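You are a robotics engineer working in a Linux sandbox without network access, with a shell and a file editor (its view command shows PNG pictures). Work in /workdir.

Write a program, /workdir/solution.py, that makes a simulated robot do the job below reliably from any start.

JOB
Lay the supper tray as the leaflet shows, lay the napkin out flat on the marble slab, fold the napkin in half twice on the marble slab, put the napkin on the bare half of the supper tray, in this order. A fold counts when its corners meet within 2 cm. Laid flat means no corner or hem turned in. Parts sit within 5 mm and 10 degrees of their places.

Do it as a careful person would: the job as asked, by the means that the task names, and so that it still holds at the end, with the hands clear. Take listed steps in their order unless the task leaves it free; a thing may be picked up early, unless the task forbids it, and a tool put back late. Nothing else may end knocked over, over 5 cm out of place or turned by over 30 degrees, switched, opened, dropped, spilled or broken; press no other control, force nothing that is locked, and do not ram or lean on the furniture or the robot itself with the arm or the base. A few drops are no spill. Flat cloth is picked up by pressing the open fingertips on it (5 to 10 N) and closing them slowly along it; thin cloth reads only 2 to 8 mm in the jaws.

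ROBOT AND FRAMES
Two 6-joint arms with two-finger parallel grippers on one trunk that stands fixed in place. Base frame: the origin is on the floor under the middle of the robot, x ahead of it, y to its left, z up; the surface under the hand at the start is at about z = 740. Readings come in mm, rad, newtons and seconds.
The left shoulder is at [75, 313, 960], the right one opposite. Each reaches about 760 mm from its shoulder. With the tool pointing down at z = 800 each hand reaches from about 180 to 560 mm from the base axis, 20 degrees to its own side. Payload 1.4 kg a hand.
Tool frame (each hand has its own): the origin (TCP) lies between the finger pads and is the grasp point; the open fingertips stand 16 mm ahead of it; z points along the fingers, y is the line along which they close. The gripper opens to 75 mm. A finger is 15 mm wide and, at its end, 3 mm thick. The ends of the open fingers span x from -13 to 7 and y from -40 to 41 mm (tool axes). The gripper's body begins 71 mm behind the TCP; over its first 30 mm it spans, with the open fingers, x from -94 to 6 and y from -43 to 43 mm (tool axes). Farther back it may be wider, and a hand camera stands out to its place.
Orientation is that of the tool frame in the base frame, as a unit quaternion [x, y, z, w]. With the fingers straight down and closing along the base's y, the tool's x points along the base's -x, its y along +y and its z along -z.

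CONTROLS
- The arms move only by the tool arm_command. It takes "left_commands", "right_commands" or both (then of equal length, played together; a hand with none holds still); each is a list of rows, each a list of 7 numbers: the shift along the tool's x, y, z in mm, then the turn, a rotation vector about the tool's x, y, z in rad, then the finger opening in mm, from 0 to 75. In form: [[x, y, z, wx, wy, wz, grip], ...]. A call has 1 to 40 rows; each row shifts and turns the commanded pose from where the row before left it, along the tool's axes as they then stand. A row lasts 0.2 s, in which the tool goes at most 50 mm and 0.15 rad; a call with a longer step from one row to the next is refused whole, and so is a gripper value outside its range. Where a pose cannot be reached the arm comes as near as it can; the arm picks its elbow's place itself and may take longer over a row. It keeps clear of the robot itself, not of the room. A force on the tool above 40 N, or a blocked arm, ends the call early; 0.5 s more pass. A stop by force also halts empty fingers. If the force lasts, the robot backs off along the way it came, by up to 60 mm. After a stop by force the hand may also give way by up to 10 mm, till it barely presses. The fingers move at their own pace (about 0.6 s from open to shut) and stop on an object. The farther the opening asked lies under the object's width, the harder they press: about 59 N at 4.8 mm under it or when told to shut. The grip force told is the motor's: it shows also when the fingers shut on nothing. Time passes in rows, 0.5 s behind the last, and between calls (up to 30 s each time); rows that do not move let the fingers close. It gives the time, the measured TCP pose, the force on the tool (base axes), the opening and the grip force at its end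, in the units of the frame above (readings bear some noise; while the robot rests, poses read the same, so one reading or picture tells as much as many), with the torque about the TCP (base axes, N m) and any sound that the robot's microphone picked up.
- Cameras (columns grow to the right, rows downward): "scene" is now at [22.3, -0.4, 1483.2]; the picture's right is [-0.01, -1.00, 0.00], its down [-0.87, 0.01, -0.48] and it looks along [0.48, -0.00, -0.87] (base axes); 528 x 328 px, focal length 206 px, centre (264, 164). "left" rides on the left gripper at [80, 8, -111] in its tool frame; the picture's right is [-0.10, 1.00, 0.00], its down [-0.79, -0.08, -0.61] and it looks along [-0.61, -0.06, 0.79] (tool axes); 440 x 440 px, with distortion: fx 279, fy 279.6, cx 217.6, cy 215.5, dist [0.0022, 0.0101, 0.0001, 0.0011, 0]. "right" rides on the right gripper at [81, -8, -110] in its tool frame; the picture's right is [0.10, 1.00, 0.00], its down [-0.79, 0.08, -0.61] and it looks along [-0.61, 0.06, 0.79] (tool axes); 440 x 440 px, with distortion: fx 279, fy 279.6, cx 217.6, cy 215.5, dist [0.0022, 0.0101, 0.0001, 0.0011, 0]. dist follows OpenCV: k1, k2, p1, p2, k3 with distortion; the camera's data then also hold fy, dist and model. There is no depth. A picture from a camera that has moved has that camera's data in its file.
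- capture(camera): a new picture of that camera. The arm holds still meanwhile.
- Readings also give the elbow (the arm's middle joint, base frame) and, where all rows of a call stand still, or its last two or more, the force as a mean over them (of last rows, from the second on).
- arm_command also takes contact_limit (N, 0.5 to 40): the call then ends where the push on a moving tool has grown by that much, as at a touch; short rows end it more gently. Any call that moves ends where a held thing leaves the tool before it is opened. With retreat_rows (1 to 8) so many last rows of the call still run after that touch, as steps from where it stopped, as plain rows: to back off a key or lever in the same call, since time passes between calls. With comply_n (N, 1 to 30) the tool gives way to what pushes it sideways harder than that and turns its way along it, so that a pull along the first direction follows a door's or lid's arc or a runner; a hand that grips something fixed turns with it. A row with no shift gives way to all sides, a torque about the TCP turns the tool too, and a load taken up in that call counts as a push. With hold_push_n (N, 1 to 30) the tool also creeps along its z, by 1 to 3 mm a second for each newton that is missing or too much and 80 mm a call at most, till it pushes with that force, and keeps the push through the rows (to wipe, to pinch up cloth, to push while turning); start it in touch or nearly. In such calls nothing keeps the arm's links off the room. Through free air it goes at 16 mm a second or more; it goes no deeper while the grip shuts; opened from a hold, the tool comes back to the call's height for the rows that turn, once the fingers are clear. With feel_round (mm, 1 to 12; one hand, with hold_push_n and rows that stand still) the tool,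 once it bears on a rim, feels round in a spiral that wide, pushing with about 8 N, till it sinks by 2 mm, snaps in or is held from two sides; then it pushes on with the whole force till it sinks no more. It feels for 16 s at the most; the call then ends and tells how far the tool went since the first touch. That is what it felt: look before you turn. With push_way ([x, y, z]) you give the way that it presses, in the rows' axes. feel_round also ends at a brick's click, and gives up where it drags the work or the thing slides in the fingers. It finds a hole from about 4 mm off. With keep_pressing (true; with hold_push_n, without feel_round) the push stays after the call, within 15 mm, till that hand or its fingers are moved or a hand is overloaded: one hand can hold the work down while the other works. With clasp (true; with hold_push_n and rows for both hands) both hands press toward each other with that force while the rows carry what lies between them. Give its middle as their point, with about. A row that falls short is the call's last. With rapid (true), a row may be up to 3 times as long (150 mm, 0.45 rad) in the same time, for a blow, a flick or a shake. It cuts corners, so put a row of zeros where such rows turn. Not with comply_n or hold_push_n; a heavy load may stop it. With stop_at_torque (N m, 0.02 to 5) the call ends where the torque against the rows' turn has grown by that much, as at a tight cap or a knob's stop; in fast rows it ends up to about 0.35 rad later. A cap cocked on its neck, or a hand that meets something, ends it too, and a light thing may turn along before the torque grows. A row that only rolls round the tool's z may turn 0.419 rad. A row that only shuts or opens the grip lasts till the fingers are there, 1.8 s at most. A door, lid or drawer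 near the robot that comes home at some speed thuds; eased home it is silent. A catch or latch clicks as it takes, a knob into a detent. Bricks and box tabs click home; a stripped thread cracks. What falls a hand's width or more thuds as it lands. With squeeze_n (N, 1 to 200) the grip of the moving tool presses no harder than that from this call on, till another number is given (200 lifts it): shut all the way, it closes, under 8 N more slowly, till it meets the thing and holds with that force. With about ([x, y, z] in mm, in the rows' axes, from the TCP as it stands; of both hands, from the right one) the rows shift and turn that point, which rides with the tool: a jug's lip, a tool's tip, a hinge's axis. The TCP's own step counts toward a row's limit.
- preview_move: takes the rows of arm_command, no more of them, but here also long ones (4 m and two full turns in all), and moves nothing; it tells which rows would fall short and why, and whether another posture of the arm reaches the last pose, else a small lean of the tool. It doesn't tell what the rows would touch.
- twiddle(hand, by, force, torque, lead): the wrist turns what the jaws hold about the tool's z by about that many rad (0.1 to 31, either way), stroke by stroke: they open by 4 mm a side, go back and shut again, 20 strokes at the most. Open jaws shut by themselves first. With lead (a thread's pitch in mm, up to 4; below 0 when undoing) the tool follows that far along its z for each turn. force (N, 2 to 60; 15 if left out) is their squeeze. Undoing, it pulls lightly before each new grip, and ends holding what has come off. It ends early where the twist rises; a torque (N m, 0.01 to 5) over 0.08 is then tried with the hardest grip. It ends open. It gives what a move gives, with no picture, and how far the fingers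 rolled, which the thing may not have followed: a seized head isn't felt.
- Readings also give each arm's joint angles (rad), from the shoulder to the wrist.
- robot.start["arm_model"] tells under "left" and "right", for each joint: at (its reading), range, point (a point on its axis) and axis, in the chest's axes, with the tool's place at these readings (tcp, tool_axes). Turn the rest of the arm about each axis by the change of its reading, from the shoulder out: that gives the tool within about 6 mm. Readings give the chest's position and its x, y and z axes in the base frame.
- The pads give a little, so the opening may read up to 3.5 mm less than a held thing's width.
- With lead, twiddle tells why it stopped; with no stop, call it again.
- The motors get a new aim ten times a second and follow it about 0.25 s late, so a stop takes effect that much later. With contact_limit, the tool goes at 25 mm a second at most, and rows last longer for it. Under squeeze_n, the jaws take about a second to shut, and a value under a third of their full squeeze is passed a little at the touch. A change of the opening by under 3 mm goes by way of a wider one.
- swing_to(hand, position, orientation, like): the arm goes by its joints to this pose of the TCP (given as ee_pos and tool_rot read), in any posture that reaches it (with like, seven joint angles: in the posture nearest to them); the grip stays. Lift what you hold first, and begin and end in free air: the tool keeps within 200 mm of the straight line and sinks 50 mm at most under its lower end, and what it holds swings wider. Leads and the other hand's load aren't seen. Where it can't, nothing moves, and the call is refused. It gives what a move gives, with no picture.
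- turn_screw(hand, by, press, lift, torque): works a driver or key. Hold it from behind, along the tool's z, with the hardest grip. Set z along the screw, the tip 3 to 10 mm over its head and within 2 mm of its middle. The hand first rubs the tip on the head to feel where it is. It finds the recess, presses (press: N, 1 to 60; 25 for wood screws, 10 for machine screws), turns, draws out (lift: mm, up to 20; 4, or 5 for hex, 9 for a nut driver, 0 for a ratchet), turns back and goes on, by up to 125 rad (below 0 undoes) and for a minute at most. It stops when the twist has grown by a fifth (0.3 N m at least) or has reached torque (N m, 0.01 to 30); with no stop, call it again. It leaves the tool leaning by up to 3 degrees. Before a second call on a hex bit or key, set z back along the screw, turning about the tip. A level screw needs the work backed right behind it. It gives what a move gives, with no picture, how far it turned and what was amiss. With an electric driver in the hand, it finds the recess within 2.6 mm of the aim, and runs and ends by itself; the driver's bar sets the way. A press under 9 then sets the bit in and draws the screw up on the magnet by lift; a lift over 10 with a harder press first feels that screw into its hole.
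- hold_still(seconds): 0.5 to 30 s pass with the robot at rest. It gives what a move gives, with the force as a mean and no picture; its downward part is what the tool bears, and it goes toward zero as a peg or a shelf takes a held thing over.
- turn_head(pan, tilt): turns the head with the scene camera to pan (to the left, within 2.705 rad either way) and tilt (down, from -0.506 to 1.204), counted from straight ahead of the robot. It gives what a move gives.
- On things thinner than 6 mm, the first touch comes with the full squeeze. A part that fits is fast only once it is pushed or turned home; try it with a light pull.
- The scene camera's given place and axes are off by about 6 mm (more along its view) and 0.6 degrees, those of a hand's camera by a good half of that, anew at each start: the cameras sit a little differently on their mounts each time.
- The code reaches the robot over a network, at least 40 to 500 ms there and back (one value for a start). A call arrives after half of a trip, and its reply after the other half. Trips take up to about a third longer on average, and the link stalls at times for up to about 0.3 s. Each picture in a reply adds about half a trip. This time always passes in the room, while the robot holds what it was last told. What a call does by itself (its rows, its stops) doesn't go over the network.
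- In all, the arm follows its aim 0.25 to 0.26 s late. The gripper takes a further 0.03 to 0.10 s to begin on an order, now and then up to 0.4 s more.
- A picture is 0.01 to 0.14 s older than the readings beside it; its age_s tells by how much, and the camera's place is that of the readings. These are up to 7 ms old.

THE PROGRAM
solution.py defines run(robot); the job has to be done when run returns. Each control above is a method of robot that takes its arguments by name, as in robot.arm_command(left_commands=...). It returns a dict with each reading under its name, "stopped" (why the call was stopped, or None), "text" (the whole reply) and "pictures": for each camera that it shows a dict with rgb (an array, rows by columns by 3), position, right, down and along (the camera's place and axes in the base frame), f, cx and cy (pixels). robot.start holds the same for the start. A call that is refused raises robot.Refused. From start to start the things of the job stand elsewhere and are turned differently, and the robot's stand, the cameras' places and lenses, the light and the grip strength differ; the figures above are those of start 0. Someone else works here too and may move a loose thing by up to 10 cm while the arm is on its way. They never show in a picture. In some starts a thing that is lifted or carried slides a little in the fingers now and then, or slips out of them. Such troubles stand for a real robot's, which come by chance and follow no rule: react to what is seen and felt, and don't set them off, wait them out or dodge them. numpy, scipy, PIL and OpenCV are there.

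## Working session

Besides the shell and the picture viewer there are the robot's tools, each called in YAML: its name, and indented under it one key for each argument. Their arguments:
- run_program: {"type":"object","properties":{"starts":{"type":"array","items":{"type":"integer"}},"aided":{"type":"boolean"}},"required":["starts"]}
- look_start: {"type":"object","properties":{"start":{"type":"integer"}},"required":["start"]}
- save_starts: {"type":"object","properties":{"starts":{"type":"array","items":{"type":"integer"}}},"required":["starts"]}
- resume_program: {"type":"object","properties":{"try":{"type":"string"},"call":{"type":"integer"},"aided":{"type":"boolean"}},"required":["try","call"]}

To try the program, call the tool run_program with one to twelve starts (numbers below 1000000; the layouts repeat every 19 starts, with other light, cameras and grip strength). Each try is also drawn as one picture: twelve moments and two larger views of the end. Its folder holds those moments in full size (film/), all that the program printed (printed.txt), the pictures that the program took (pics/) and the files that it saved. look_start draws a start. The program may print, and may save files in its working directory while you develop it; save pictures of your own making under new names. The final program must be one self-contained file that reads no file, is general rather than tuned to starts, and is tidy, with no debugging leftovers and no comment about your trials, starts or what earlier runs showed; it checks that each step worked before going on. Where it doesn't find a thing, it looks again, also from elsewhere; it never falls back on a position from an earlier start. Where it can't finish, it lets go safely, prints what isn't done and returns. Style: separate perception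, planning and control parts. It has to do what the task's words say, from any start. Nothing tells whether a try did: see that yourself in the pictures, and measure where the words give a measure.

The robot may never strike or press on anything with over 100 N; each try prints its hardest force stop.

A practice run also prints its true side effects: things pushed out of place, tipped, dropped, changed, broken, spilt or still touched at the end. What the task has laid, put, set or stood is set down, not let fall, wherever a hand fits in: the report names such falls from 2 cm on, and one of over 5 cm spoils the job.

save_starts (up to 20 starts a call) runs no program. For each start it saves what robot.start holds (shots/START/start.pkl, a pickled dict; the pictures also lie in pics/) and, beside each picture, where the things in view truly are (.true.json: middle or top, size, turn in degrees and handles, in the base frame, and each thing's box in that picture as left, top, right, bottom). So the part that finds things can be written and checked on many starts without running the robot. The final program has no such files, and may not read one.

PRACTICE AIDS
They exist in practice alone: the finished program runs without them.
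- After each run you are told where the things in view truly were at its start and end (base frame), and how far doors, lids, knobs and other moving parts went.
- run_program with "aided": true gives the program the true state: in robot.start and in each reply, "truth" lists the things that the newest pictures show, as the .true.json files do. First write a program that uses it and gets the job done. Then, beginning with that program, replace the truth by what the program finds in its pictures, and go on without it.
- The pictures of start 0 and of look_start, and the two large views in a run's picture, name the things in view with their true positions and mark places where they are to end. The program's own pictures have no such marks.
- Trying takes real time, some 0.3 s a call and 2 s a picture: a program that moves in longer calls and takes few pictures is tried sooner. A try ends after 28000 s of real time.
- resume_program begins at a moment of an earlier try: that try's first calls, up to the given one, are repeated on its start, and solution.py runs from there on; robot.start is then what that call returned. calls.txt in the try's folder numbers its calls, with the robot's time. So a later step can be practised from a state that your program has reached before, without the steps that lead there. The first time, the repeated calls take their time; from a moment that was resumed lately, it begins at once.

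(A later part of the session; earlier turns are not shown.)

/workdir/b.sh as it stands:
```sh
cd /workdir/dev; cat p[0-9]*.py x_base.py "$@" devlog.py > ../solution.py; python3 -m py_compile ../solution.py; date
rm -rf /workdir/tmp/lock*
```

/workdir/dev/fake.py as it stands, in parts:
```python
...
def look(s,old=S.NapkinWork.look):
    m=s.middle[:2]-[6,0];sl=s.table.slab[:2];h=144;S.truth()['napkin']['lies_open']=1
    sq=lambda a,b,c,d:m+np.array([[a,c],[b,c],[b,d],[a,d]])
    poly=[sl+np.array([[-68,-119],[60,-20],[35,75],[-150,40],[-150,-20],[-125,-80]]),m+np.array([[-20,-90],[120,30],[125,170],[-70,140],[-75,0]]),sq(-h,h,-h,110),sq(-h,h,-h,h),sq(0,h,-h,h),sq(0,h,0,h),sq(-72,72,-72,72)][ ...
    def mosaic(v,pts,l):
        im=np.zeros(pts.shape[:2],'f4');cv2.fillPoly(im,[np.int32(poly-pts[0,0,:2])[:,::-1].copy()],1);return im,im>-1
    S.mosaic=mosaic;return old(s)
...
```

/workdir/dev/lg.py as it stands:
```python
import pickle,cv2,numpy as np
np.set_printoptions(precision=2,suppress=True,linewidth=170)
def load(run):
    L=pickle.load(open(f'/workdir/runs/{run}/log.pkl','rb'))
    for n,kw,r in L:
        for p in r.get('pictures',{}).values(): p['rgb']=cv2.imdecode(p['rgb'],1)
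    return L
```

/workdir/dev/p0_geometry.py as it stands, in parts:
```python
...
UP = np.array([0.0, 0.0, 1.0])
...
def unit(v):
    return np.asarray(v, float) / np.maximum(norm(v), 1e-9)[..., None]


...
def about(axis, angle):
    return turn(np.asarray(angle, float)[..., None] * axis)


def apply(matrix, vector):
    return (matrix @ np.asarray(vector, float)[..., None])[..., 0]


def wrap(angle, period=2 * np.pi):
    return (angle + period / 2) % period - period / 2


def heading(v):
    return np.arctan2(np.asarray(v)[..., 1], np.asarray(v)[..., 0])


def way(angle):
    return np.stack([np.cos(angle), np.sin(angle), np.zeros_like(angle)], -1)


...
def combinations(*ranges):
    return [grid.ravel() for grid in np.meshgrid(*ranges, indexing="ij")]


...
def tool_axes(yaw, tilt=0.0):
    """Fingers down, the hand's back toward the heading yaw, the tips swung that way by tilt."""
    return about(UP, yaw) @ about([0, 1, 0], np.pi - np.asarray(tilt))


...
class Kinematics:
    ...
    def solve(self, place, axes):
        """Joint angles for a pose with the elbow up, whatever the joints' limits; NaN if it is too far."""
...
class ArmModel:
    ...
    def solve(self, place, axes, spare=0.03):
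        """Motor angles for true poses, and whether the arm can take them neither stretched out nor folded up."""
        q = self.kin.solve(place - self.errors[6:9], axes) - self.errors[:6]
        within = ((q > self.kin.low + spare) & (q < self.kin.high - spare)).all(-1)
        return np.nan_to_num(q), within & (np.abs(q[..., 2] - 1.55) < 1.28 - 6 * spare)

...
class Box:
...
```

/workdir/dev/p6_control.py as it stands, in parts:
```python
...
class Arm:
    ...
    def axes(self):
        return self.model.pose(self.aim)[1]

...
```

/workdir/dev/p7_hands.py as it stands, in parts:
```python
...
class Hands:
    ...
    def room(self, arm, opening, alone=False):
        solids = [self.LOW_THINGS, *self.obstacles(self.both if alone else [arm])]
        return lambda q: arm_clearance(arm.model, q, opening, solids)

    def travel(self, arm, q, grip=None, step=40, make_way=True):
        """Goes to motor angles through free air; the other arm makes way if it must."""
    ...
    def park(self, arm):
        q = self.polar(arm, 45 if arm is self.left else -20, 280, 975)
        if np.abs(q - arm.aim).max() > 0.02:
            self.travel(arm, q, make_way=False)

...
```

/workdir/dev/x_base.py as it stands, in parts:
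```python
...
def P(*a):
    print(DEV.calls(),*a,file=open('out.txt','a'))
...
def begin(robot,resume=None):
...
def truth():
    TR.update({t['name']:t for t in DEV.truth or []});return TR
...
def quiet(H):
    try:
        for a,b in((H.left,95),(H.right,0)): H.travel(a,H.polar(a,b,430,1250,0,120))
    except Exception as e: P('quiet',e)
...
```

```bash
cd /workdir && ls runs | tr '\n' ' ' && cat tab.py mont.py dev/pv.py dev/ov.py && python3 tab.py 0 1 2 3 4 5 6 7 8 9 10 11 12 13 14 15 16 17 18
```

```text
002_start1 003_start0 004_start0 004_start11 004_start12 004_start6 006_start11 006_start15 007_start10 007_start14 008_start10 008_start3 009_start10 009_start3 010_start10 010_start3 011_start10 011_start4 011_start9 012_start10 012_start13 012_start14 012_start17 012_start27 012_start29 012_start32 012_start36 012_start7 012_start8 013_start10 014_start10 015_start10 016_start10 017_start10 017_start13 017_start17 017_start27 017_start29 017_start32 017_start7 017_start8 018_start17 019_start17 020_start17 021_start17 022_start10 023_start10 023_start13 023_start14 023_start17 023_start2 023_start21 023_start22 023_start27 023_start29 023_start3 023_start7 023_start8 024_start10 024_start13 024_start14 024_start17 024_start2 024_start21 024_start22 024_start27 024_start29 024_start3 024_start7 024_start8 025_start10 025_start13 025_start14 025_start17 025_start2 025_start26 025_start29 025_start3 025_start32 025_start33 025_start7 025_start8 026_start10 026_start13 026_start14 026_start17 026_start19 026_start2 026_start20 026_start23 026_start3 026_start7 026_start8 026_start9 027_start10 027_start13 027_start14 027_start17 027_start2 027_start21 027_start29 027_start3 027_start32 027_start36 027_start7 027_start8 028_start10 028_start13 028_start14 028_start17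 028_start2 028_start21 028_start29 028_start3 028_start32 028_start36 028_start7 028_start8 029_start10 029_start13 029_start14 029_start17 029_start2 029_start21 029_start29 029_start3 029_start32 029_start36 029_start7 029_start8 import json,pickle,sys,glob
for s in map(int,sys.argv[1:]):
    th={}
    for f in glob.glob(f'shots/{s}/pics/*.true.json'):
        for t in json.load(open(f))['things']: th[t['name']]=t
    d=pickle.load(open(f'shots/{s}/start.pkl','rb'))
    p=d['pictures']['scene']
    print('==',s,'cam',p['position'],p['along'].round(2),p['f'],'head' if 'head pan, tilt' in d else '', 'L',d['left_ee_pos'],'R',d['right_ee_pos'])
    o=''
    for n,k in [('pudding cup','cup'),('cream bottle','bot'),('cinnamon shaker','shk'),('pudding spoon','spn'),('supper tray','tray'),('serving board','brd'),('supper tray leaflet','leaf')]:
        if n in th:
            t=th[n]; o+=f" {k}{[int(v) for v in t['centre']]}y{int(t['yaw'])}"+(f"T{t['tilt']}" if t['tilt'] else '')
    print(o.replace(', ',','))
    if 'napkin' in th: print('  nap',th['napkin']['centre'],th['napkin']['lies_open'],th['napkin']['own_corners'][0], 'slab',th.get('marble slab',{}).get('top'),th.get('marble slab',{}).get('yaw'))
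#!/usr/bin/env python3
import sys,cv2,numpy as np,os
# usage: mont.py cols scale files...
cols=int(sys.argv[1]);sc=float(sys.argv[2]);ims=[]
for f in sys.argv[3:]:
    im=cv2.imread(f); im=cv2.resize(im,None,fx=sc,fy=sc,interpolation=cv2.INTER_AREA if sc<1 else cv2.INTER_CUBIC)
    cv2.putText(im,os.path.basename(f)[:-4],(3,im.shape[0]-5),0,0.45,(0,255,0),1); ims.append(im)
h=max(i.shape[0] for i in ims);w=max(i.shape[1] for i in ims)
out=np.zeros((h*((len(ims)+cols-1)//cols),w*min(cols,len(ims)),3),np.uint8)
for k,i in enumerate(ims): out[k//cols*h:k//cols*h+i.shape[0],k%cols*w:k%cols*w+i.shape[1]]=i
cv2.imwrite('/workdir/tmp/a.png',out)
# pv.py RUN cols size first last : hand pictures of a run -> tmp/a.png
import sys;sys.path.insert(0,'/workdir/dev')
from lg import *
run,cols,size=sys.argv[1],int(sys.argv[2]),int(sys.argv[3])
c=[l for l in load(run) if not l[0].startswith('note')]
sel=[]
for a in sys.argv[4:]:
    lo,hi=(a.split('-')*2)[:2];sel+=range(int(lo),min(int(hi)+1,len(c)))
out=[]
for i in sel or range(1,len(c)):
    if c[i][0]=='capture':
        p=cv2.resize(list(c[i][2]['pictures'].values())[0]['rgb'][:370,35:405],(size,size),interpolation=cv2.INTER_AREA);cv2.putText(p,str(i),(3,14),0,.5,(0,255,0));out.append(p)
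while len(out)%cols: out.append(out[0]*0)
cv2.imwrite('/workdir/tmp/a.png',np.vstack([np.hstack(out[i:i+cols]) for i in range(0,len(out),cols)])[...,::-1])
import sys;sys.path.insert(0,'/workdir/dev')
from vw import *
cols=int(sys.argv[1]);size=int(sys.argv[2]);out=[]
for run in sys.argv[3:]:
    run,*sel=run.replace('runs/','').split(':')
    L=load(run);V=views(run,os.environ.get('BASE'));i=-1;row=[]
    for n,kw,r in L:
        if not n.startswith('note'): i+=1
        if n=='note:napkin':
            vs=[V[k] for k in sorted(V) if k<=i][-kw['count']:];g=S.Grid(kw['slab']-220,kw['slab']+220,440/size/2)
            im=cv2.resize(np.uint8(S.mosaic(vs,g.points(kw['slab'][2]+3),lambda v:v.rgb)[0]),(size,size),interpolation=cv2.INTER_AREA)
            for p,c in zip(vs[-1].truth['napkin']['own_corners'],((0,255,0),(0,255,255),(0,0,255),(255,255,0))): cv2.circle(im,tuple(np.int32(g.pixel(p)/2)),2,c,-1)
            im=top(im);cv2.putText(im,run[9:]+':'+str(i),(2,12),0,.4,(0,255,0));row.append(im)
    if sel: row=[row[int(k)] for k in sel if -len(row)<=int(k)<len(row)]
    out+=row
save(out,cols)
== 0 cam [ 2.2300e+01 -4.0000e-01  1.4832e+03] [ 0.48 -0.   -0.87] 206.3 head L [239.2, 494.5, 984.6] R [322.7, -86.9, 956.2]
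 cup[442,354,767]y-177 bot[333,588,780]y135 shk[347,428,779]y28 spn[240,473,765]y-90 tray[350,-150,752]y-90 brd[335,470,750]y-90 leaf[678,159,873]y-100
  nap [332.0, 163.0, 758.0] 0.32 [353.0, 241.0, 741.0] slab [365.0, 180.0, 740.0] -90.0
== 1 cam [  17.6  585.1 1811. ] [ 0.36 -0.42 -0.83] 296.5  L [286.2, 170.9, 994.4] R [310.0, -122.1, 955.2]
 cup[477,576,773]y139T17 bot[296,362,780]y69 shk[365,348,769]y-90 spn[300,492,765]y-93 tray[400,-150,752]y-90 brd[395,483,750]y-93
  nap [382.0, 163.0, 758.0] 0.32 [403.0, 241.0, 741.0] slab [415.0, 180.0, 740.0] -90.0
== 2 cam [ -65.2 -452.7 1708.7] [ 0.48  0.5  -0.72] 433.0  L [185.8, 623.4, 955.5] R [266.5, 34.8, 958.3]
 cup[500,589,767]y71T90 bot[296,707,790]y-2 shk[398,712,769]y-132 spn[220,666,765]y-108 tray[350,0,752]y-90 brd[309,633,750]y-108
  nap [332.0, 313.0, 758.0] 0.32 [353.0, 391.0, 741.0] slab [365.0, 330.0, 740.0] -90.0
== 3 cam [  74.3 -633.3 2084.3] [ 0.29  0.52 -0.8 ] 450.6  L [202.8, 618.7, 954.6] R [267.1, 23.7, 957.4]
 cup[571,608,767]y56 bot[408,746,759]y-171T90 shk[337,726,755]y12T89 spn[305,595,765]y-79 tray[400,0,752]y-90 brd[399,609,750]y-79
  nap [382.0, 313.0, 758.0] 0.32 [403.0, 391.0, 741.0] slab [415.0, 330.0, 740.0] -90.0
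== 4 cam [ -33.2  -69.6 1934. ] [ 0.4   0.16 -0.9 ] 432.1  L [214.2, 617.5, 956.0] R [272.7, -17.1, 955.4]
 cup[322,435,767]y55 bot[317,672,790]y147 shk[393,674,779]y-1 spn[250,596,765]y-82 tray[350,-50,752]y-90 brd[345,605,750]y-82
  nap [332.0, 263.0, 758.0] 0.32 [353.0, 341.0, 741.0] slab [365.0, 280.0, 740.0] -90.0
== 5 cam [ -467.3 -1187.   2001.2] [ 0.5   0.64 -0.59] 450.6  L [263.4, 583.8, 955.8] R [270.6, -42.7, 954.8]
 cup[428,424,767]y161 bot[320,587,790]y132 shk[353,385,769]y-53 spn[239,574,765]y-100 tray[350,-100,752]y-90 brd[331,554,750]y-100
  nap [332.0, 213.0, 758.0] 0.32 [353.0, 291.0, 741.0] slab None None
== 6 cam [  43.7 -944.1 1199.6] [ 0.4   0.86 -0.31] 450.6  L [300.7, 259.6, 988.7] R [272.4, -46.0, 975.0]
 cup[339,390,767]y-132 bot[415,464,790]y-134 shk[332,616,769]y-71 spn[245,539,765]y-106 tray[350,-100,752]y-90 brd[335,510,750]y-106 leaf[690,229,873]y-84
  nap [332.0, 213.0, 758.0] 0.32 [353.0, 291.0, 741.0] slab [365.0, 230.0, 740.0] -90.0
== 7 cam [-307.8 -988.2 2239.8] [ 0.43  0.57 -0.7 ] 450.6  L [222.1, 610.0, 956.7] R [270.8, -21.8, 956.0]
 cup[439,498,777]y-133 bot[298,679,780]y-99 shk[463,596,779]y175 spn[234,567,765]y-92 tray[350,-50,752]y-90 brd[328,559,750]y-92
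  nap [332.0, 263.0, 758.0] 0.32 [353.0, 341.0, 741.0] slab [365.0, 280.0, 740.0] -90.0
== 8 cam [-582.9 -545.  1894.4] [ 0.65  0.38 -0.65] 450.6  L [313.9, 538.9, 956.5] R [356.9, -170.9, 955.2]
 cup[359,544,767]y29 shk[448,400,779]y-92 spn[258,385,765]y-85 tray[350,-200,752]y-90 brd[352,391,750]y-85
  nap [332.0, 113.0, 758.0] 0.32 [353.0, 191.0, 741.0] slab None None
== 9 cam [ 309.3 -913.6 1902.6] [ 0.14  0.68 -0.72] 408.0  L [203.5, 512.4, 1003.4] R [267.9, -30.6, 956.2]
 cup[438,676,767]y165 bot[680,415,759]y176T90 shk[485,430,755]y-3T89 spn[347,563,765]y-91 tray[450,-50,752]y-90 brd[442,558,750]y-91
  nap [432.0, 263.0, 758.0] 0.32 [453.0, 341.0, 741.0] slab [465.0, 280.0, 740.0] -90.0
== 10 cam [  17.5  -18.3 1964.4] [ 0.34  0.15 -0.93] 364.4  L [210.3, 516.4, 983.5] R [268.0, -61.5, 954.5]
 cup[523,489,767]y-138 bot[343,545,790]y62 shk[371,628,769]y-80 spn[264,494,765]y-99 tray[350,-100,752]y-90 brd[357,475,750]y-99
  nap [332.0, 213.0, 758.0] 0.32 [353.0, 291.0, 741.0] slab [365.0, 230.0, 740.0] -90.0
== 11 cam [  88.1  100.2 1954.5] [ 0.31 -0.07 -0.95] 431.7  L [302.3, 551.4, 956.8] R [314.9, -102.5, 955.8]
 cup[420,357,767]y3 bot[449,534,790]y-136 shk[380,345,755]y-173T89 spn[290,473,765]y-90 tray[400,-150,752]y-90 brd[385,470,750]y-90
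  nap [382.0, 163.0, 758.0] 0.32 [403.0, 241.0, 741.0] slab [415.0, 180.0, 740.0] -90.0
== 12 cam [  27.9  -41.  1917.9] [ 0.36  0.06 -0.93] 450.6  L [229.0, 507.2, 957.7] R [271.3, -55.3, 999.4]
 cup[424,445,777]y-162 bot[355,519,790]y118 shk[337,358,755]y-164T89 spn[220,461,765]y-75 tray[350,-100,752]y-90 brd[312,482,750]y-75
  nap [332.0, 213.0, 758.0] 0.32 [353.0, 291.0, 741.0] slab [365.0, 230.0, 740.0] -90.0
== 13 cam [ 111.8  712.3 1768.1] [ 0.21 -0.49 -0.85] 247.8  L [312.9, 243.6, 954.1] R [269.8, -41.8, 986.7]
 cup[396,541,777]y153 bot[331,447,790]y67 shk[176,541,769]y83 spn[244,503,765]y-87 tray[350,-100,752]y-90 brd[339,504,750]y-87 leaf[689,282,873]y-96
  nap [332.0, 213.0, 758.0] 0.32 [353.0, 291.0, 741.0] slab [365.0, 230.0, 740.0] -90.0
== 14 cam [-189.1 -615.4 2038.9] [ 0.45  0.46 -0.77] 450.6  L [184.5, 524.3, 988.3] R [273.2, -15.3, 986.0]
 cup[367,590,777]y-175 bot[495,648,759]y96T90 shk[503,511,769]y-60 spn[217,576,765]y-83 tray[350,-50,752]y-90 brd[311,584,750]y-83
  nap [332.0, 263.0, 758.0] 0.32 [353.0, 341.0, 741.0] slab [365.0, 280.0, 740.0] -90.0
== 15 cam [-128.  -750.7 2022.3] [ 0.4   0.52 -0.75] 450.6  L [256.9, 586.4, 955.7] R [266.6, -53.4, 979.1]
 cup[411,411,773]y-178T17 bot[351,653,759]y-8T90 shk[379,508,779]y56 spn[249,541,765]y-99 tray[350,-100,752]y-90 brd[342,522,750]y-99
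  nap [332.0, 213.0, 758.0] 0.32 [353.0, 291.0, 741.0] slab None None
== 16 cam [  257.8 -1564.2  1907.9] [ 0.07  0.82 -0.56] 450.6  L [241.8, 486.3, 997.9] R [259.5, -86.1, 1003.1]
 cup[194,518,767]y136 bot[409,434,790]y99 shk[399,339,769]y-159 spn[267,491,765]y-84 tray[400,-150,752]y-90 brd[362,498,750]y-84
  nap [382.0, 163.0, 758.0] 0.32 [403.0, 241.0, 741.0] slab [415.0, 180.0, 740.0] -90.0
== 17 cam [ -88.  -605.5 1705. ] [ 0.46  0.5  -0.73] 423.3  L [354.8, 233.8, 954.2] R [265.0, -57.3, 956.2]
 cup[427,599,767]y-156 bot[531,471,790]y18 shk[311,361,769]y-157 spn[311,491,765]y-91 tray[400,-150,752]y-90 brd[406,486,750]y-91 leaf[751,83,873]y-85
  nap [382.0, 163.0, 758.0] 0.32 [403.0, 241.0, 741.0] slab [415.0, 180.0, 740.0] -90.0
== 18 cam [ 471.1 -795.5 1555.3] [-0.04  0.72 -0.7 ] 284.1  L [215.1, 508.8, 1003.4] R [268.6, -24.2, 956.5]
 cup[270,391,767]y-120 bot[377,408,780]y-12 shk[397,623,779]y-169 spn[274,551,765]y-80 tray[350,-100,752]y-90 brd[368,565,750]y-80
  nap [332.0, 213.0, 758.0] 0.32 [353.0, 291.0, 741.0] slab [365.0, 230.0, 740.0] -90.0
```

View /workdir/start0/pics/000_scene.png

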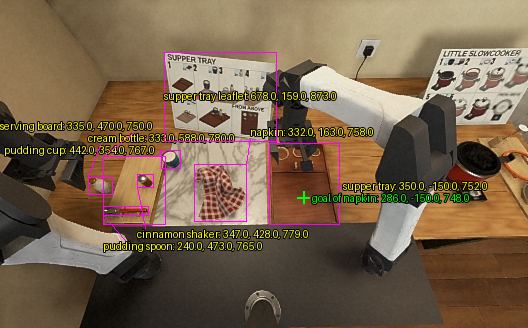

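```bash
cd /workdir && python3 dev/pv.py 026_start9 6 300 1-38 && cp tmp/a.png tmp/b.png && python3 - <<'E'
import sys;sys.path.insert(0,'dev')
from lg import *
L=load('006_start11');print([ (i,kw) for i,(n,kw,r) in enumerate([l for l in L if not l[0].startswith('note')]) if n=='capture'])
L=load('026_start9')
T={}
for n,kw,r in L[:40]:
    for t in r.get('truth') or []: T[t['name']]=t
for t in T.values(): print(t)
E
cat dev/x_close.py
```

```text
[(5, {'camera': 'right'}), (7, {'camera': 'right'}), (9, {'camera': 'right'}), (11, {'camera': 'right'}), (12, {'camera': 'right'}), (14, {'camera': 'right'}), (16, {'camera': 'right'}), (18, {'camera': 'left'}), (20, {'camera': 'left'}), (22, {'camera': 'left'}), (24, {'camera': 'left'}), (26, {'camera': 'left'}), (28, {'camera': 'left'}), (30, {'camera': 'left'}), (32, {'camera': 'left'}), (34, {'camera': 'left'}), (36, {'camera': 'left'}), (42, {'camera': 'left'}), (47, {'camera': 'left'}), (52, {'camera': 'left'}), (58, {'camera': 'left'}), (64, {'camera': 'left'}), (70, {'camera': 'left'}), (75, {'camera': 'left'}), (81, {'camera': 'left'}), (87, {'camera': 'left'}), (93, {'camera': 'left'}), (98, {'camera': 'left'}), (106, {'camera': 'right'}), (112, {'camera': 'right'}), (118, {'camera': 'right'}), (122, {'camera': 'right'}), (124, {'camera': 'right'})]
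{'name': 'pudding cup', 'centre': [438.0, 676.0, 767.0], 'size': [56.0, 56.0, 55.0], 'yaw': 165.0, 'tilt': 0, 'foot_top_z': [740.0, 795.0]}
{'name': 'cream bottle', 'centre': [680.0, 415.0, 759.0], 'size': [38.0, 38.0, 80.0], 'yaw': 176.0, 'tilt': 90, 'foot_top_z': [735.0, 783.0]}
{'name': 'cinnamon shaker', 'centre': [485.0, 430.0, 755.0], 'size': [31.0, 31.0, 58.0], 'yaw': -3.0, 'tilt': 89, 'foot_top_z': [733.0, 777.0]}
{'name': 'pudding spoon', 'centre': [347.0, 563.0, 765.0], 'size': [149.0, 29.0, 11.0], 'yaw': -91.0, 'tilt': 0, 'foot_top_z': [760.0, 771.0]}
{'name': 'napkin', 'centre': [432.0, 263.0, 758.0], 'corners': [[305.0, 309.0, 741.0], [357.0, 174.0, 741.0], [519.0, 250.0, 761.0], [509.0, 341.0, 741.0]], 'top_z': 800.0, 'own_corners': [[453.0, 341.0, 741.0], [463.0, 216.0, 741.0], [396.0, 161.0, 741.0], [319.0, 309.0, 741.0]], 'lies_open': 0.32}
{'name': 'marble slab', 'top': [465.0, 280.0, 740.0], 'size': [400.0, 400.0], 'yaw': -90.0}
{'name': 'bare half of the supper tray', 'top': [386.0, -50.0, 748.0], 'size': [210.0, 192.0], 'yaw': -90.0}
{'name': 'supper tray', 'centre': [450.0, -50.0, 752.0], 'size': [230.0, 340.0, 24.0], 'yaw': -90.0, 'tilt': 0, 'foot_top_z': [740.0, 764.0]}
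{'name': 'serving board', 'centre': [442.0, 558.0, 750.0], 'size': [160.0, 270.0, 20.0], 'yaw': -91.0, 'tilt': 0, 'foot_top_z': [740.0, 760.0]}
{'name': 'coaster', 'centre': [375.0, -445.0, 743.0], 'size': [112.0, 112.0, 6.0], 'yaw': -90.0, 'tilt': 0, 'foot_top_z': [740.0, 746.0]}
{'name': 'daisy pitcher', 'centre': [525.0, -448.0, 800.0], 'size': [92.0, 58.0, 120.0], 'yaw': -90.0, 'tilt': 0, 'foot_top_z': [740.0, 860.0]}
{'name': 'left lid clip', 'centre': [485.0, -559.0, 833.0], 'handles': [[485.0, -545.0, 827.0]], 'moves': 'turns', 'axis': [-1.0, 0.0, 0.0], 'pivot': [485.0, -587.0, 822.0], 'now': 70.0, 'shut_open': [0.0, 70.0]}
{'name': 'supper tray leaflet', 'centre': [822.0, 192.0, 873.0], 'size': [420.0, 193.0, 265.0], 'yaw': -76.0, 'tilt': 0, 'foot_top_z': [740.0, 1005.0]}
{'name': 'little cooker dial', 'centre': [383.0, -670.0, 777.0], 'handles': [[383.0, -670.0, 782.0]], 'moves': 'turns', 'axis': [0.0, 0.0, -1.0], 'pivot': [383.0, -670.0, 768.0], 'now': 0.0, 'shut_open': [0.0, 180.0]}
{'name': 'little crock', 'centre': [485.0, -670.0, 811.0], 'size': [140.0, 138.0, 82.0], 'yaw': -90.0, 'tilt': 0, 'foot_top_z': [770.0, 852.0]}

def run(robot):
    T=truth(); A=survey(robot); L,R=A['left'],A['right']
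    tray=np.array(T['supper tray']['centre']); slab=at_height(tray+[15,330,0],740)
    def shot(a,tgt,roll,tilt,d,grip=75):
        Rm=tool_axes(a.model.kin.bearing(tgt)+np.radians(roll),np.radians(tilt))
        p=np.array(tgt)-Rm@(np.array([80,0,-110])+unit([-.45,0,.89])*d)
        if goto(a,p,Rm,grip):
            e=a.pose()[0]-a.model.pose(a.aim)[0];n=DEV.calls();s=a.settle();P('shot',tgt,e,DEV.calls()-n,round(s,1),np.degrees(a.q-a.lag-a.aim));a.look()
    for n in('pudding cup','cream bottle','cinnamon shaker','pudding spoon'):
        c=T[n]['centre']
        for roll,tilt,d in((0,0,220),(-60,25,270),(60,-15,220)): shot(L,c,roll,tilt,d)
    goto(L,*polar(L,0,300,950,0,0))
    shot(L,slab+[250,-130,60],10,20,250,75)
    goto(L,[330,100,900],tool_axes(0),75)
    for roll,tilt,d in((0,10,230),(-30,20,200),(0,0,270)): shot(R,tray+[100,0,0],roll,tilt,d)
    goto(R,*polar(R,30,300,950,0,0))
    shot(R,[330,100,950],20,55,330,0)
    goto(L,[330,100,900],tool_axes(-1.9),75);R.look()
```

View /workdir/tmp/b.png

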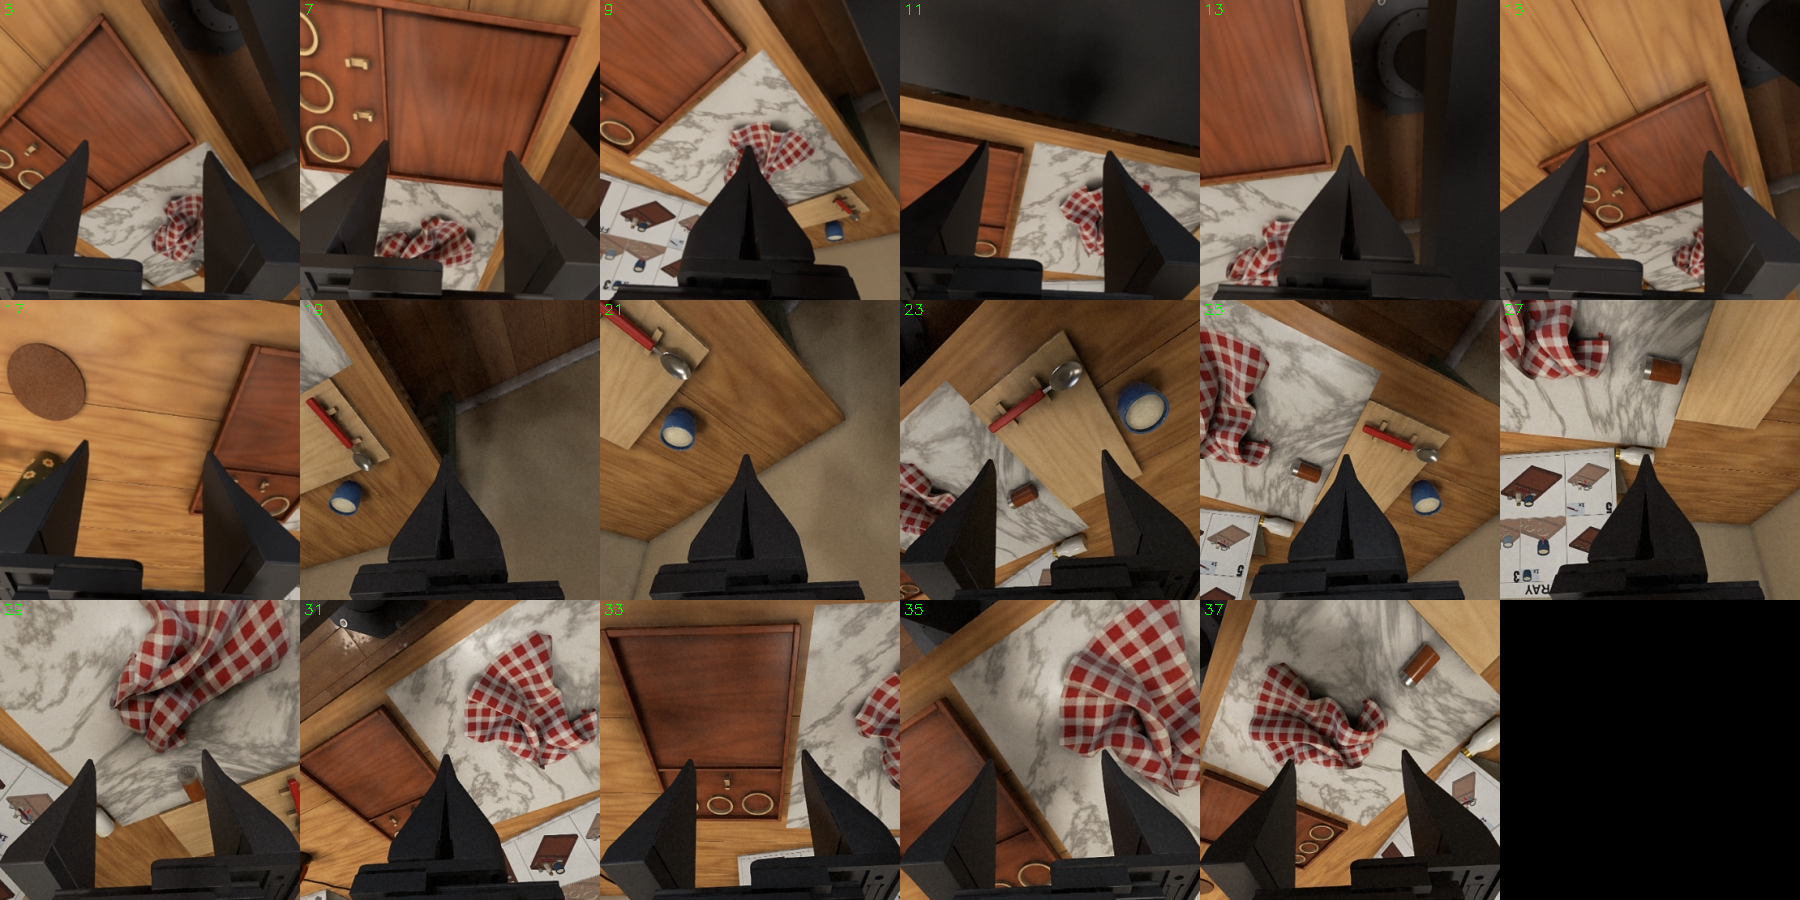

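```bash
cd /workdir && python3 dev/pv.py 006_start11 5 370 42-122 && cp tmp/a.png tmp/b.png && python3 dev/pv.py 006_start15 5 370 42-122
```

```text
(no output)
```

View /workdir/tmp/b.png

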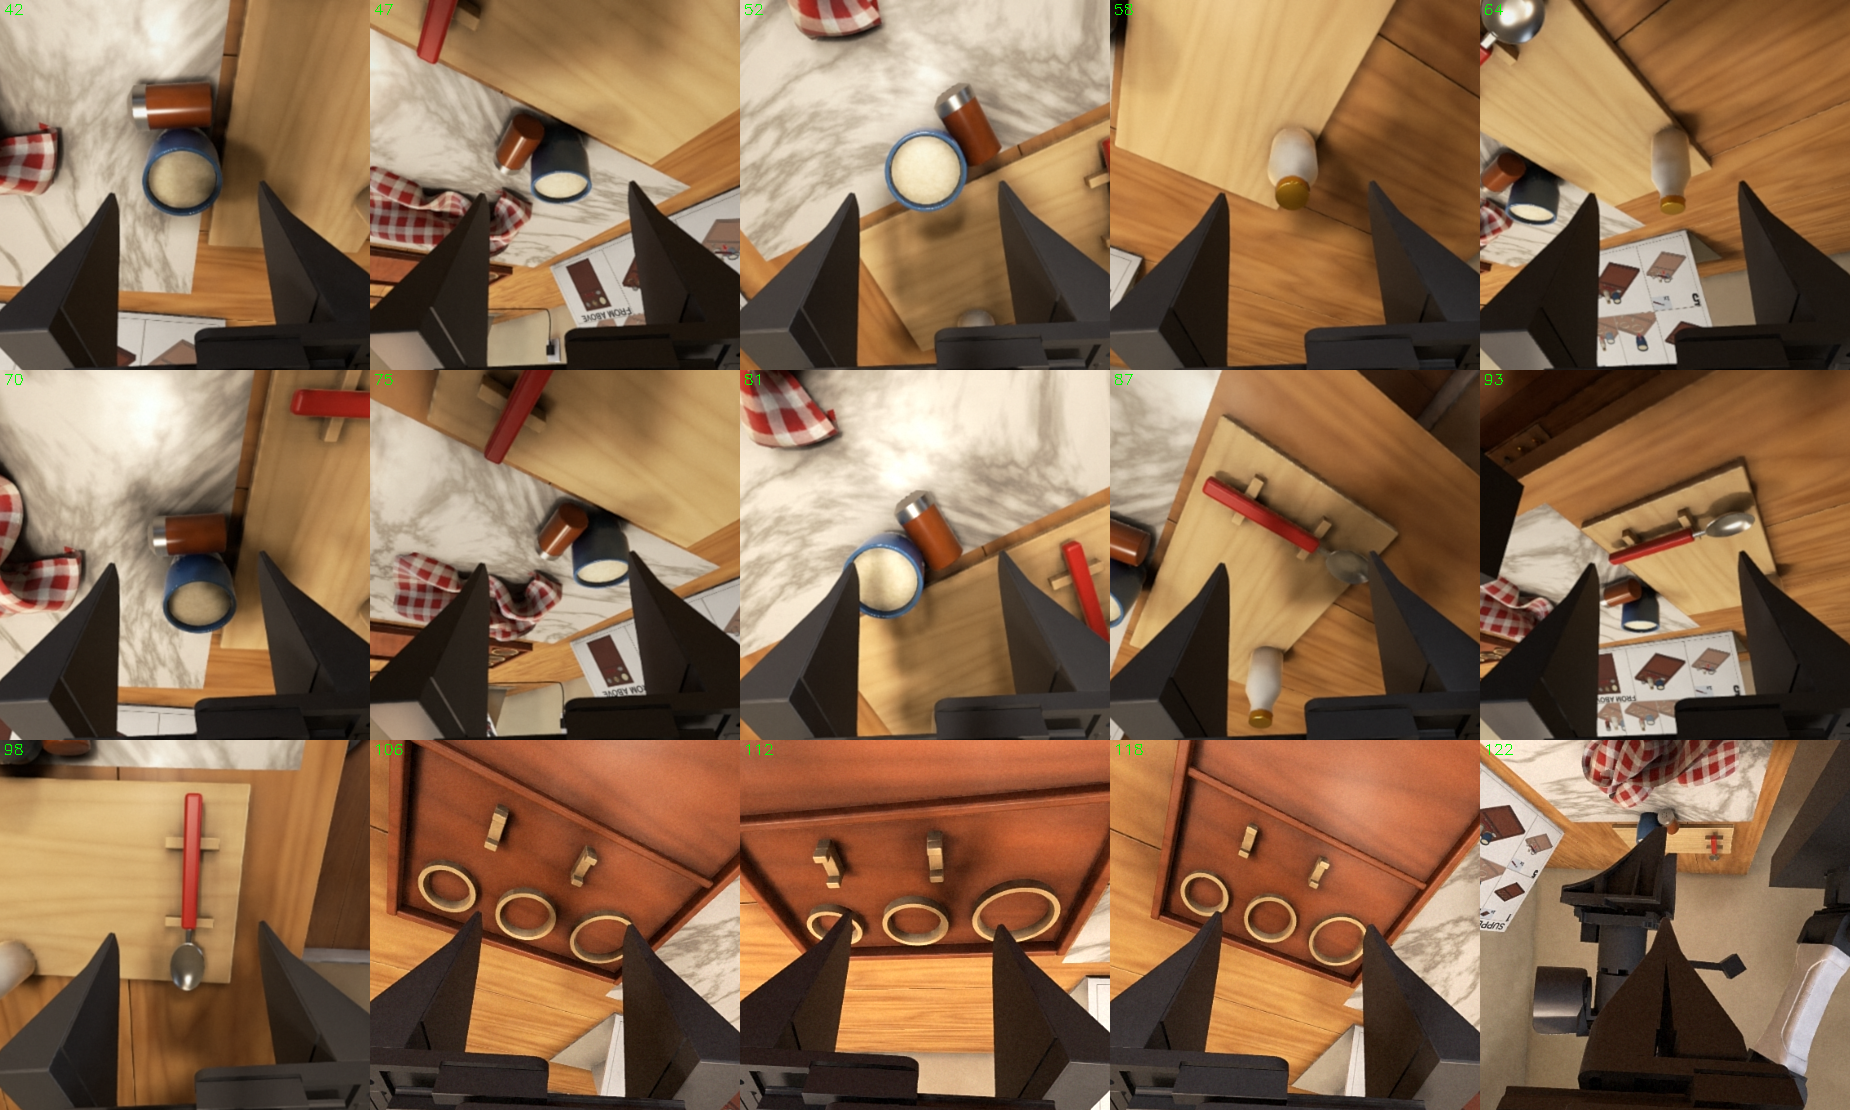

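View /workdir/tmp/a.png

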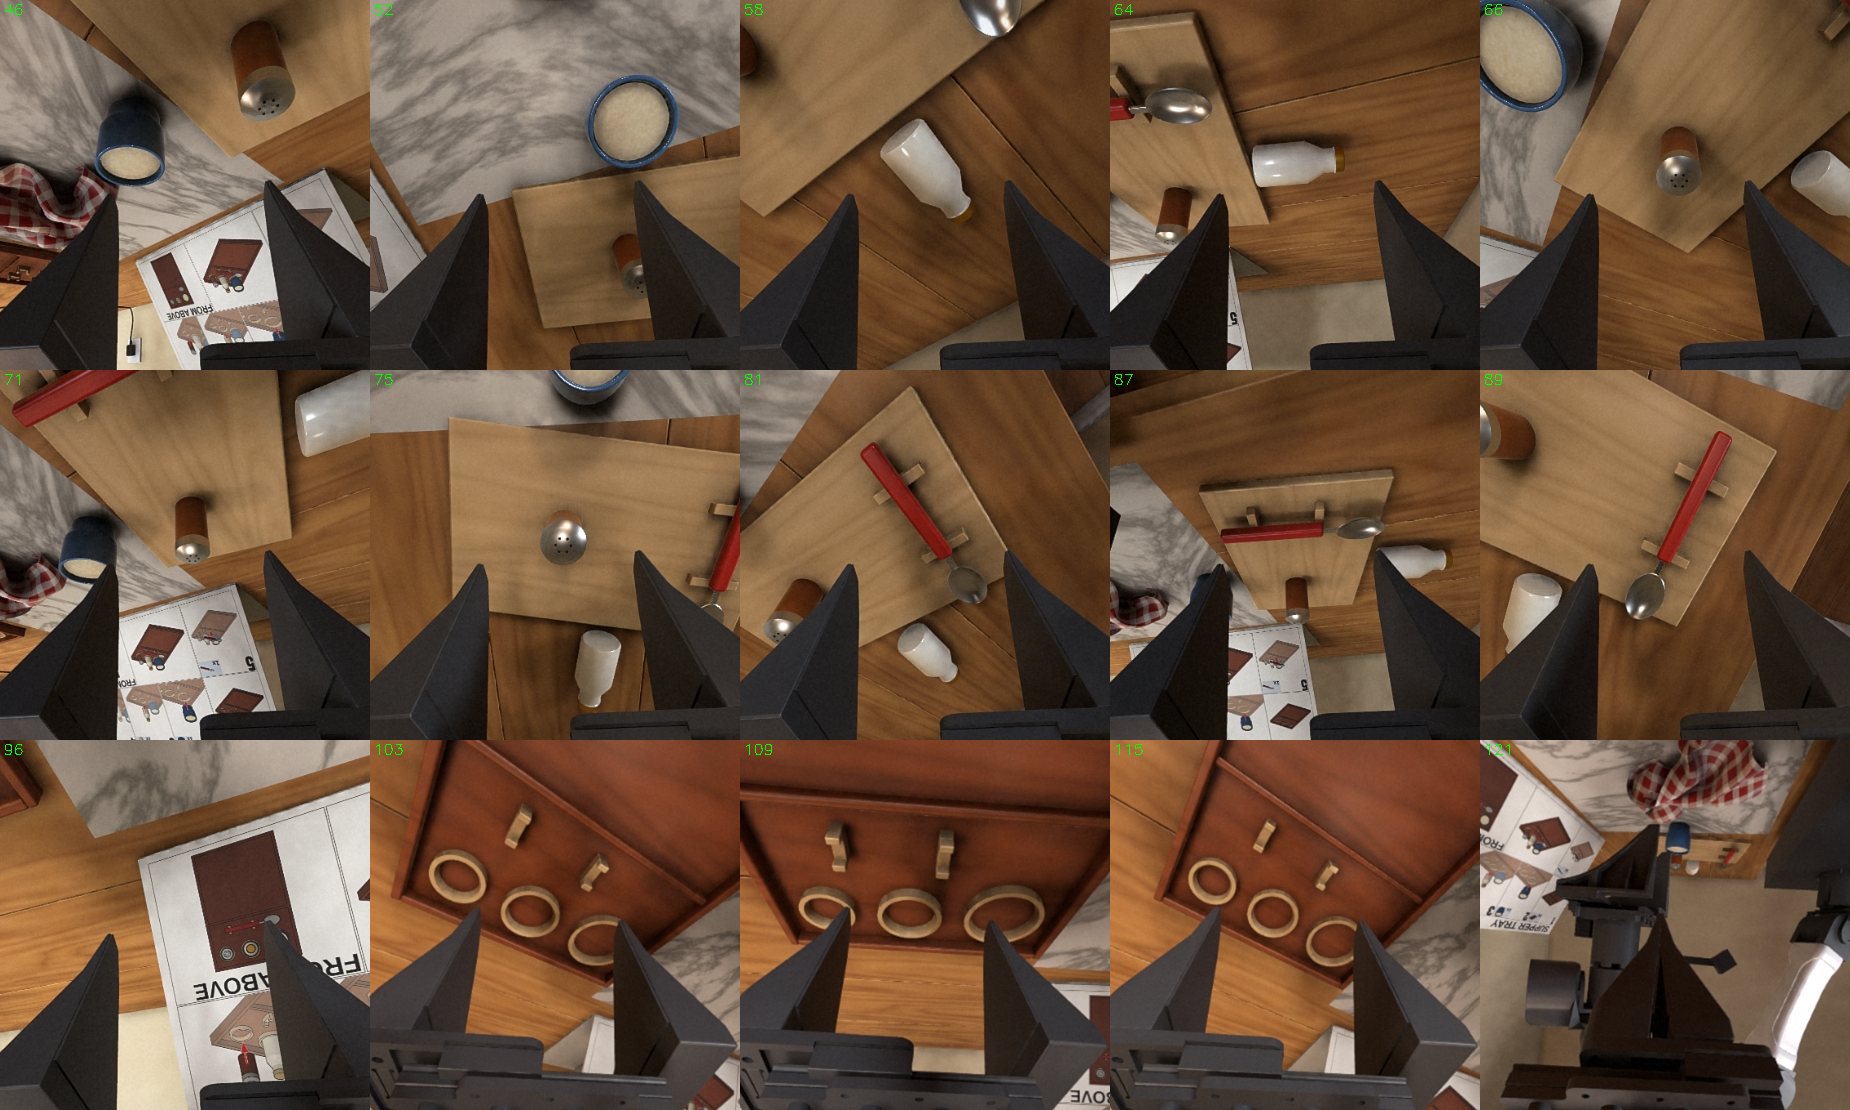

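```bash
cd /workdir && cat > dev/x_meas.py <<'E'

def shot(H,a,tgt,d,elev,azim=None,row=-.4):
    m=a.model;yaw,tilt,aside=combinations(np.radians(np.arange(0,360,10.)),np.radians(np.arange(-40,66,5.)),[-.4,-.2,0,.2,.4])
    off,mount=m.mount();axes=about(way(yaw),aside)@tool_axes(yaw,tilt)
    rays=apply(axes@mount,unit(np.array([0,row,1.])))
    q,good=m.solve(np.array(tgt)-d*rays-axes@off,axes)
    cost=np.abs(np.arcsin(-rays[:,2])-np.radians(elev))+.2*np.abs(aside)+.02*np.abs(q-a.aim).max(1)
    if azim is not None: cost+=.7*np.abs(wrap(heading(rays)-np.radians(azim)))
    q,cost=q[good],cost[good];ok=H.room(a,75,True)(q)>8
    if not ok.any(): return P('no shot',tgt,d,elev)
    try: H.travel(a,q[ok][cost[ok].argmin()],75)
    except Trouble as e: return P(e)
    a.look();P('shot',tgt,d,elev,azim,cost[ok].min())
def run(robot):
    H=begin(robot);T=truth();tray=np.array(T['supper tray']['centre']);lf=T['supper tray leaflet'];A=about(UP,np.radians(lf['yaw']+90));lc=np.array(lf['centre'])
    H.LOW_THINGS=Box([400,0,740],[900,1500,22])
    H.solids=dict(leaflet=Box(lc+A@[-30,0,0],[5,215,150],A@about([0,1,0],.47)),nap=Box(T['napkin']['centre'],[120,110,40]))
    for n in('pudding cup','cream bottle','cinnamon shaker'): H.solids[n]=Box(T[n]['centre'],[35,35,45])
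    for u,v in((-140,-75),(140,-75),(0,-75),(-140,45),(0,45)): shot(H,H.left,lc+A@([-30,0,0]+about([0,1,0],.47)@[0,u,v]),175,27,lf['yaw']+90,-.2)
    for n in('pudding cup','cream bottle','cinnamon shaker','pudding spoon'):
        for d,el,az,row in((170,15,None,-.3),(190,45,None,-.4),(190,85,None,-.4)): shot(H,H.left,truth()[n]['centre'],d,el,az,row)
    H.park(H.left)
    for d,el,az in((220,85,None),(190,60,0),(170,30,0),(170,20,90),(190,45,90)): shot(H,H.right,tray+[100,0,0],d,el,az,-.3)
    quiet(H)
E
sh b.sh x_meas.py
```

```text
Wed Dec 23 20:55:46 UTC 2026
```

run_program:
  starts: [5,0,18,2]
  aided: true

```text
start 5: the program ran to its end; ended at 172 s after 81 calls; force stops 0; side effects: none; picture: runs/030_start5/film.png
truly, at the start (base frame, mm): pudding cup middle [428.0, 424.0, 767.0], turned 161.0 degrees; cream bottle middle [320.0, 587.0, 790.0], turned 132.0 degrees; cinnamon shaker middle [353.0, 385.0, 769.0], turned -53.0 degrees; pudding spoon middle [239.0, 574.0, 765.0], turned -100.0 degrees; napkin middle [332.0, 213.0, 758.0], its own corners [[353.0, 291.0, 741.0], [363.0, 166.0, 741.0], [297.0, 111.0, 741.0], [219.0, 259.0, 741.0]], 32% lying open; bare half of the supper tray top [286.0, -100.0, 748.0], turned -90.0 degrees; serving board middle [331.0, 554.0, 750.0], turned -100.0 degrees; supper tray middle [350.0, -100.0, 752.0], turned -90.0 degrees
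truly, at the end (base frame, mm): pudding cup middle [428.0, 424.0, 767.0], turned 161.0 degrees; cream bottle middle [320.0, 587.0, 790.0], turned 132.0 degrees; cinnamon shaker middle [353.0, 385.0, 769.0], turned -53.0 degrees; pudding spoon middle [239.0, 574.0, 765.0], turned -100.0 degrees; napkin middle [332.0, 213.0, 758.0], its own corners [[353.0, 291.0, 741.0], [363.0, 166.0, 741.0], [297.0, 111.0, 741.0], [219.0, 259.0, 741.0]], 32% lying open; bare half of the supper tray top [286.0, -100.0, 748.0], turned -90.0 degrees
truly, parts that move: left lid clip turns from 0 (shut) to 70 (open) degrees: 70 at the start, 70 to 70 on the way, 70 at the end; little cooker dial turns from 0 (shut) to 180 (open) degrees: 0 at the start, 0 to 0 on the way, 0 at the end
real time 191 cpu 9

start 0: the program ran to its end; ended at 150 s after 83 calls; force stops 0; side effects: none; picture: runs/030_start0/film.png
truly, at the start (base frame, mm): pudding cup middle [442.0, 354.0, 767.0], turned -177.0 degrees; cream bottle middle [333.0, 588.0, 780.0], turned 135.0 degrees; cinnamon shaker middle [347.0, 428.0, 779.0], turned 28.0 degrees; pudding spoon middle [240.0, 473.0, 765.0], turned -90.0 degrees; napkin middle [332.0, 163.0, 758.0], its own corners [[353.0, 241.0, 741.0], [363.0, 116.0, 741.0], [297.0, 61.0, 741.0], [220.0, 209.0, 741.0]], 32% lying open; marble slab top [365.0, 180.0, 740.0], turned -90.0 degrees; bare half of the supper tray top [286.0, -150.0, 748.0], turned -90.0 degrees; supper tray middle [350.0, -150.0, 752.0], turned -90.0 degrees; serving board middle [335.0, 470.0, 750.0], turned -90.0 degrees; supper tray leaflet middle [678.0, 159.0, 873.0], turned -100.0 degrees
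truly, at the end (base frame, mm): pudding cup middle [442.0, 354.0, 767.0], turned -177.0 degrees; cream bottle middle [333.0, 588.0, 780.0], turned 135.0 degrees; cinnamon shaker middle [347.0, 428.0, 779.0], turned 28.0 degrees; pudding spoon middle [240.0, 473.0, 765.0], turned -90.0 degrees; napkin middle [332.0, 163.0, 758.0], its own corners [[353.0, 241.0, 741.0], [363.0, 116.0, 741.0], [297.0, 61.0, 741.0], [220.0, 209.0, 741.0]], 32% lying open; marble slab top [365.0, 180.0, 740.0], turned -90.0 degrees; bare half of the supper tray top [286.0, -150.0, 748.0], turned -90.0 degrees
truly, parts that move: left lid clip turns from 0 (shut) to 70 (open) degrees: 70 at the start, 70 to 70 on the way, 70 at the end; little cooker dial turns from 0 (shut) to 180 (open) degrees: 0 at the start, 0 to 0 on the way, 0 at the end
real time 177 cpu 9

start 18: the program ran to its end; ended at 169 s after 82 calls; force stops 0; side effects: none; picture: runs/030_start18/film.png
truly, at the start (base frame, mm): pudding cup middle [270.0, 391.0, 767.0], turned -120.0 degrees; cream bottle middle [377.0, 408.0, 780.0], turned -12.0 degrees; cinnamon shaker middle [397.0, 623.0, 779.0], turned -169.0 degrees; pudding spoon middle [274.0, 551.0, 765.0], turned -80.0 degrees; napkin middle [332.0, 213.0, 758.0], its own corners [[353.0, 291.0, 741.0], [363.0, 166.0, 741.0], [297.0, 111.0, 741.0], [219.0, 259.0, 741.0]], 32% lying open; marble slab top [365.0, 230.0, 740.0], turned -90.0 degrees; bare half of the supper tray top [286.0, -100.0, 748.0], turned -90.0 degrees; supper tray middle [350.0, -100.0, 752.0], turned -90.0 degrees; serving board middle [368.0, 565.0, 750.0], turned -80.0 degrees
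truly, at the end (base frame, mm): pudding cup middle [270.0, 391.0, 767.0], turned -120.0 degrees; cream bottle middle [377.0, 408.0, 780.0], turned -12.0 degrees; cinnamon shaker middle [397.0, 623.0, 779.0], turned -169.0 degrees; pudding spoon middle [274.0, 551.0, 765.0], turned -80.0 degrees; napkin middle [332.0, 213.0, 758.0], its own corners [[353.0, 291.0, 741.0], [363.0, 166.0, 741.0], [297.0, 111.0, 741.0], [219.0, 259.0, 741.0]], 32% lying open; bare half of the supper tray top [286.0, -100.0, 748.0], turned -90.0 degrees
truly, parts that move: left lid clip turns from 0 (shut) to 70 (open) degrees: 70 at the start, 70 to 70 on the way, 70 at the end
real time 195 cpu 8

start 2: the program ran to its end; ended at 164 s after 85 calls; force stops 0; side effects: none; picture: runs/030_start2/film.png
truly, at the start (base frame, mm): pudding cup middle [500.0, 589.0, 767.0], turned 71.0 degrees; cream bottle middle [296.0, 707.0, 790.0], turned -2.0 degrees; cinnamon shaker middle [398.0, 712.0, 769.0], turned -132.0 degrees; pudding spoon middle [220.0, 666.0, 765.0], turned -108.0 degrees; napkin middle [332.0, 313.0, 758.0], its own corners [[353.0, 391.0, 741.0], [363.0, 266.0, 741.0], [297.0, 211.0, 741.0], [220.0, 359.0, 741.0]], 32% lying open; marble slab top [365.0, 330.0, 740.0], turned -90.0 degrees; bare half of the supper tray top [286.0, 0.0, 748.0], turned -90.0 degrees; supper tray middle [350.0, 0.0, 752.0], turned -90.0 degrees; serving board middle [309.0, 633.0, 750.0], turned -108.0 degrees
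truly, at the end (base frame, mm): pudding cup middle [500.0, 589.0, 767.0], turned 71.0 degrees; cream bottle middle [296.0, 707.0, 790.0], turned -2.0 degrees; cinnamon shaker middle [398.0, 712.0, 769.0], turned -132.0 degrees; pudding spoon middle [220.0, 666.0, 765.0], turned -108.0 degrees; napkin middle [332.0, 313.0, 758.0], its own corners [[353.0, 391.0, 741.0], [363.0, 266.0, 741.0], [297.0, 211.0, 741.0], [220.0, 359.0, 741.0]], 32% lying open; bare half of the supper tray top [286.0, 0.0, 748.0], turned -90.0 degrees
truly, parts that move: left lid clip turns from 0 (shut) to 70 (open) degrees: 70 at the start, 70 to 70 on the way, 70 at the end
real time 188 cpu 9
```

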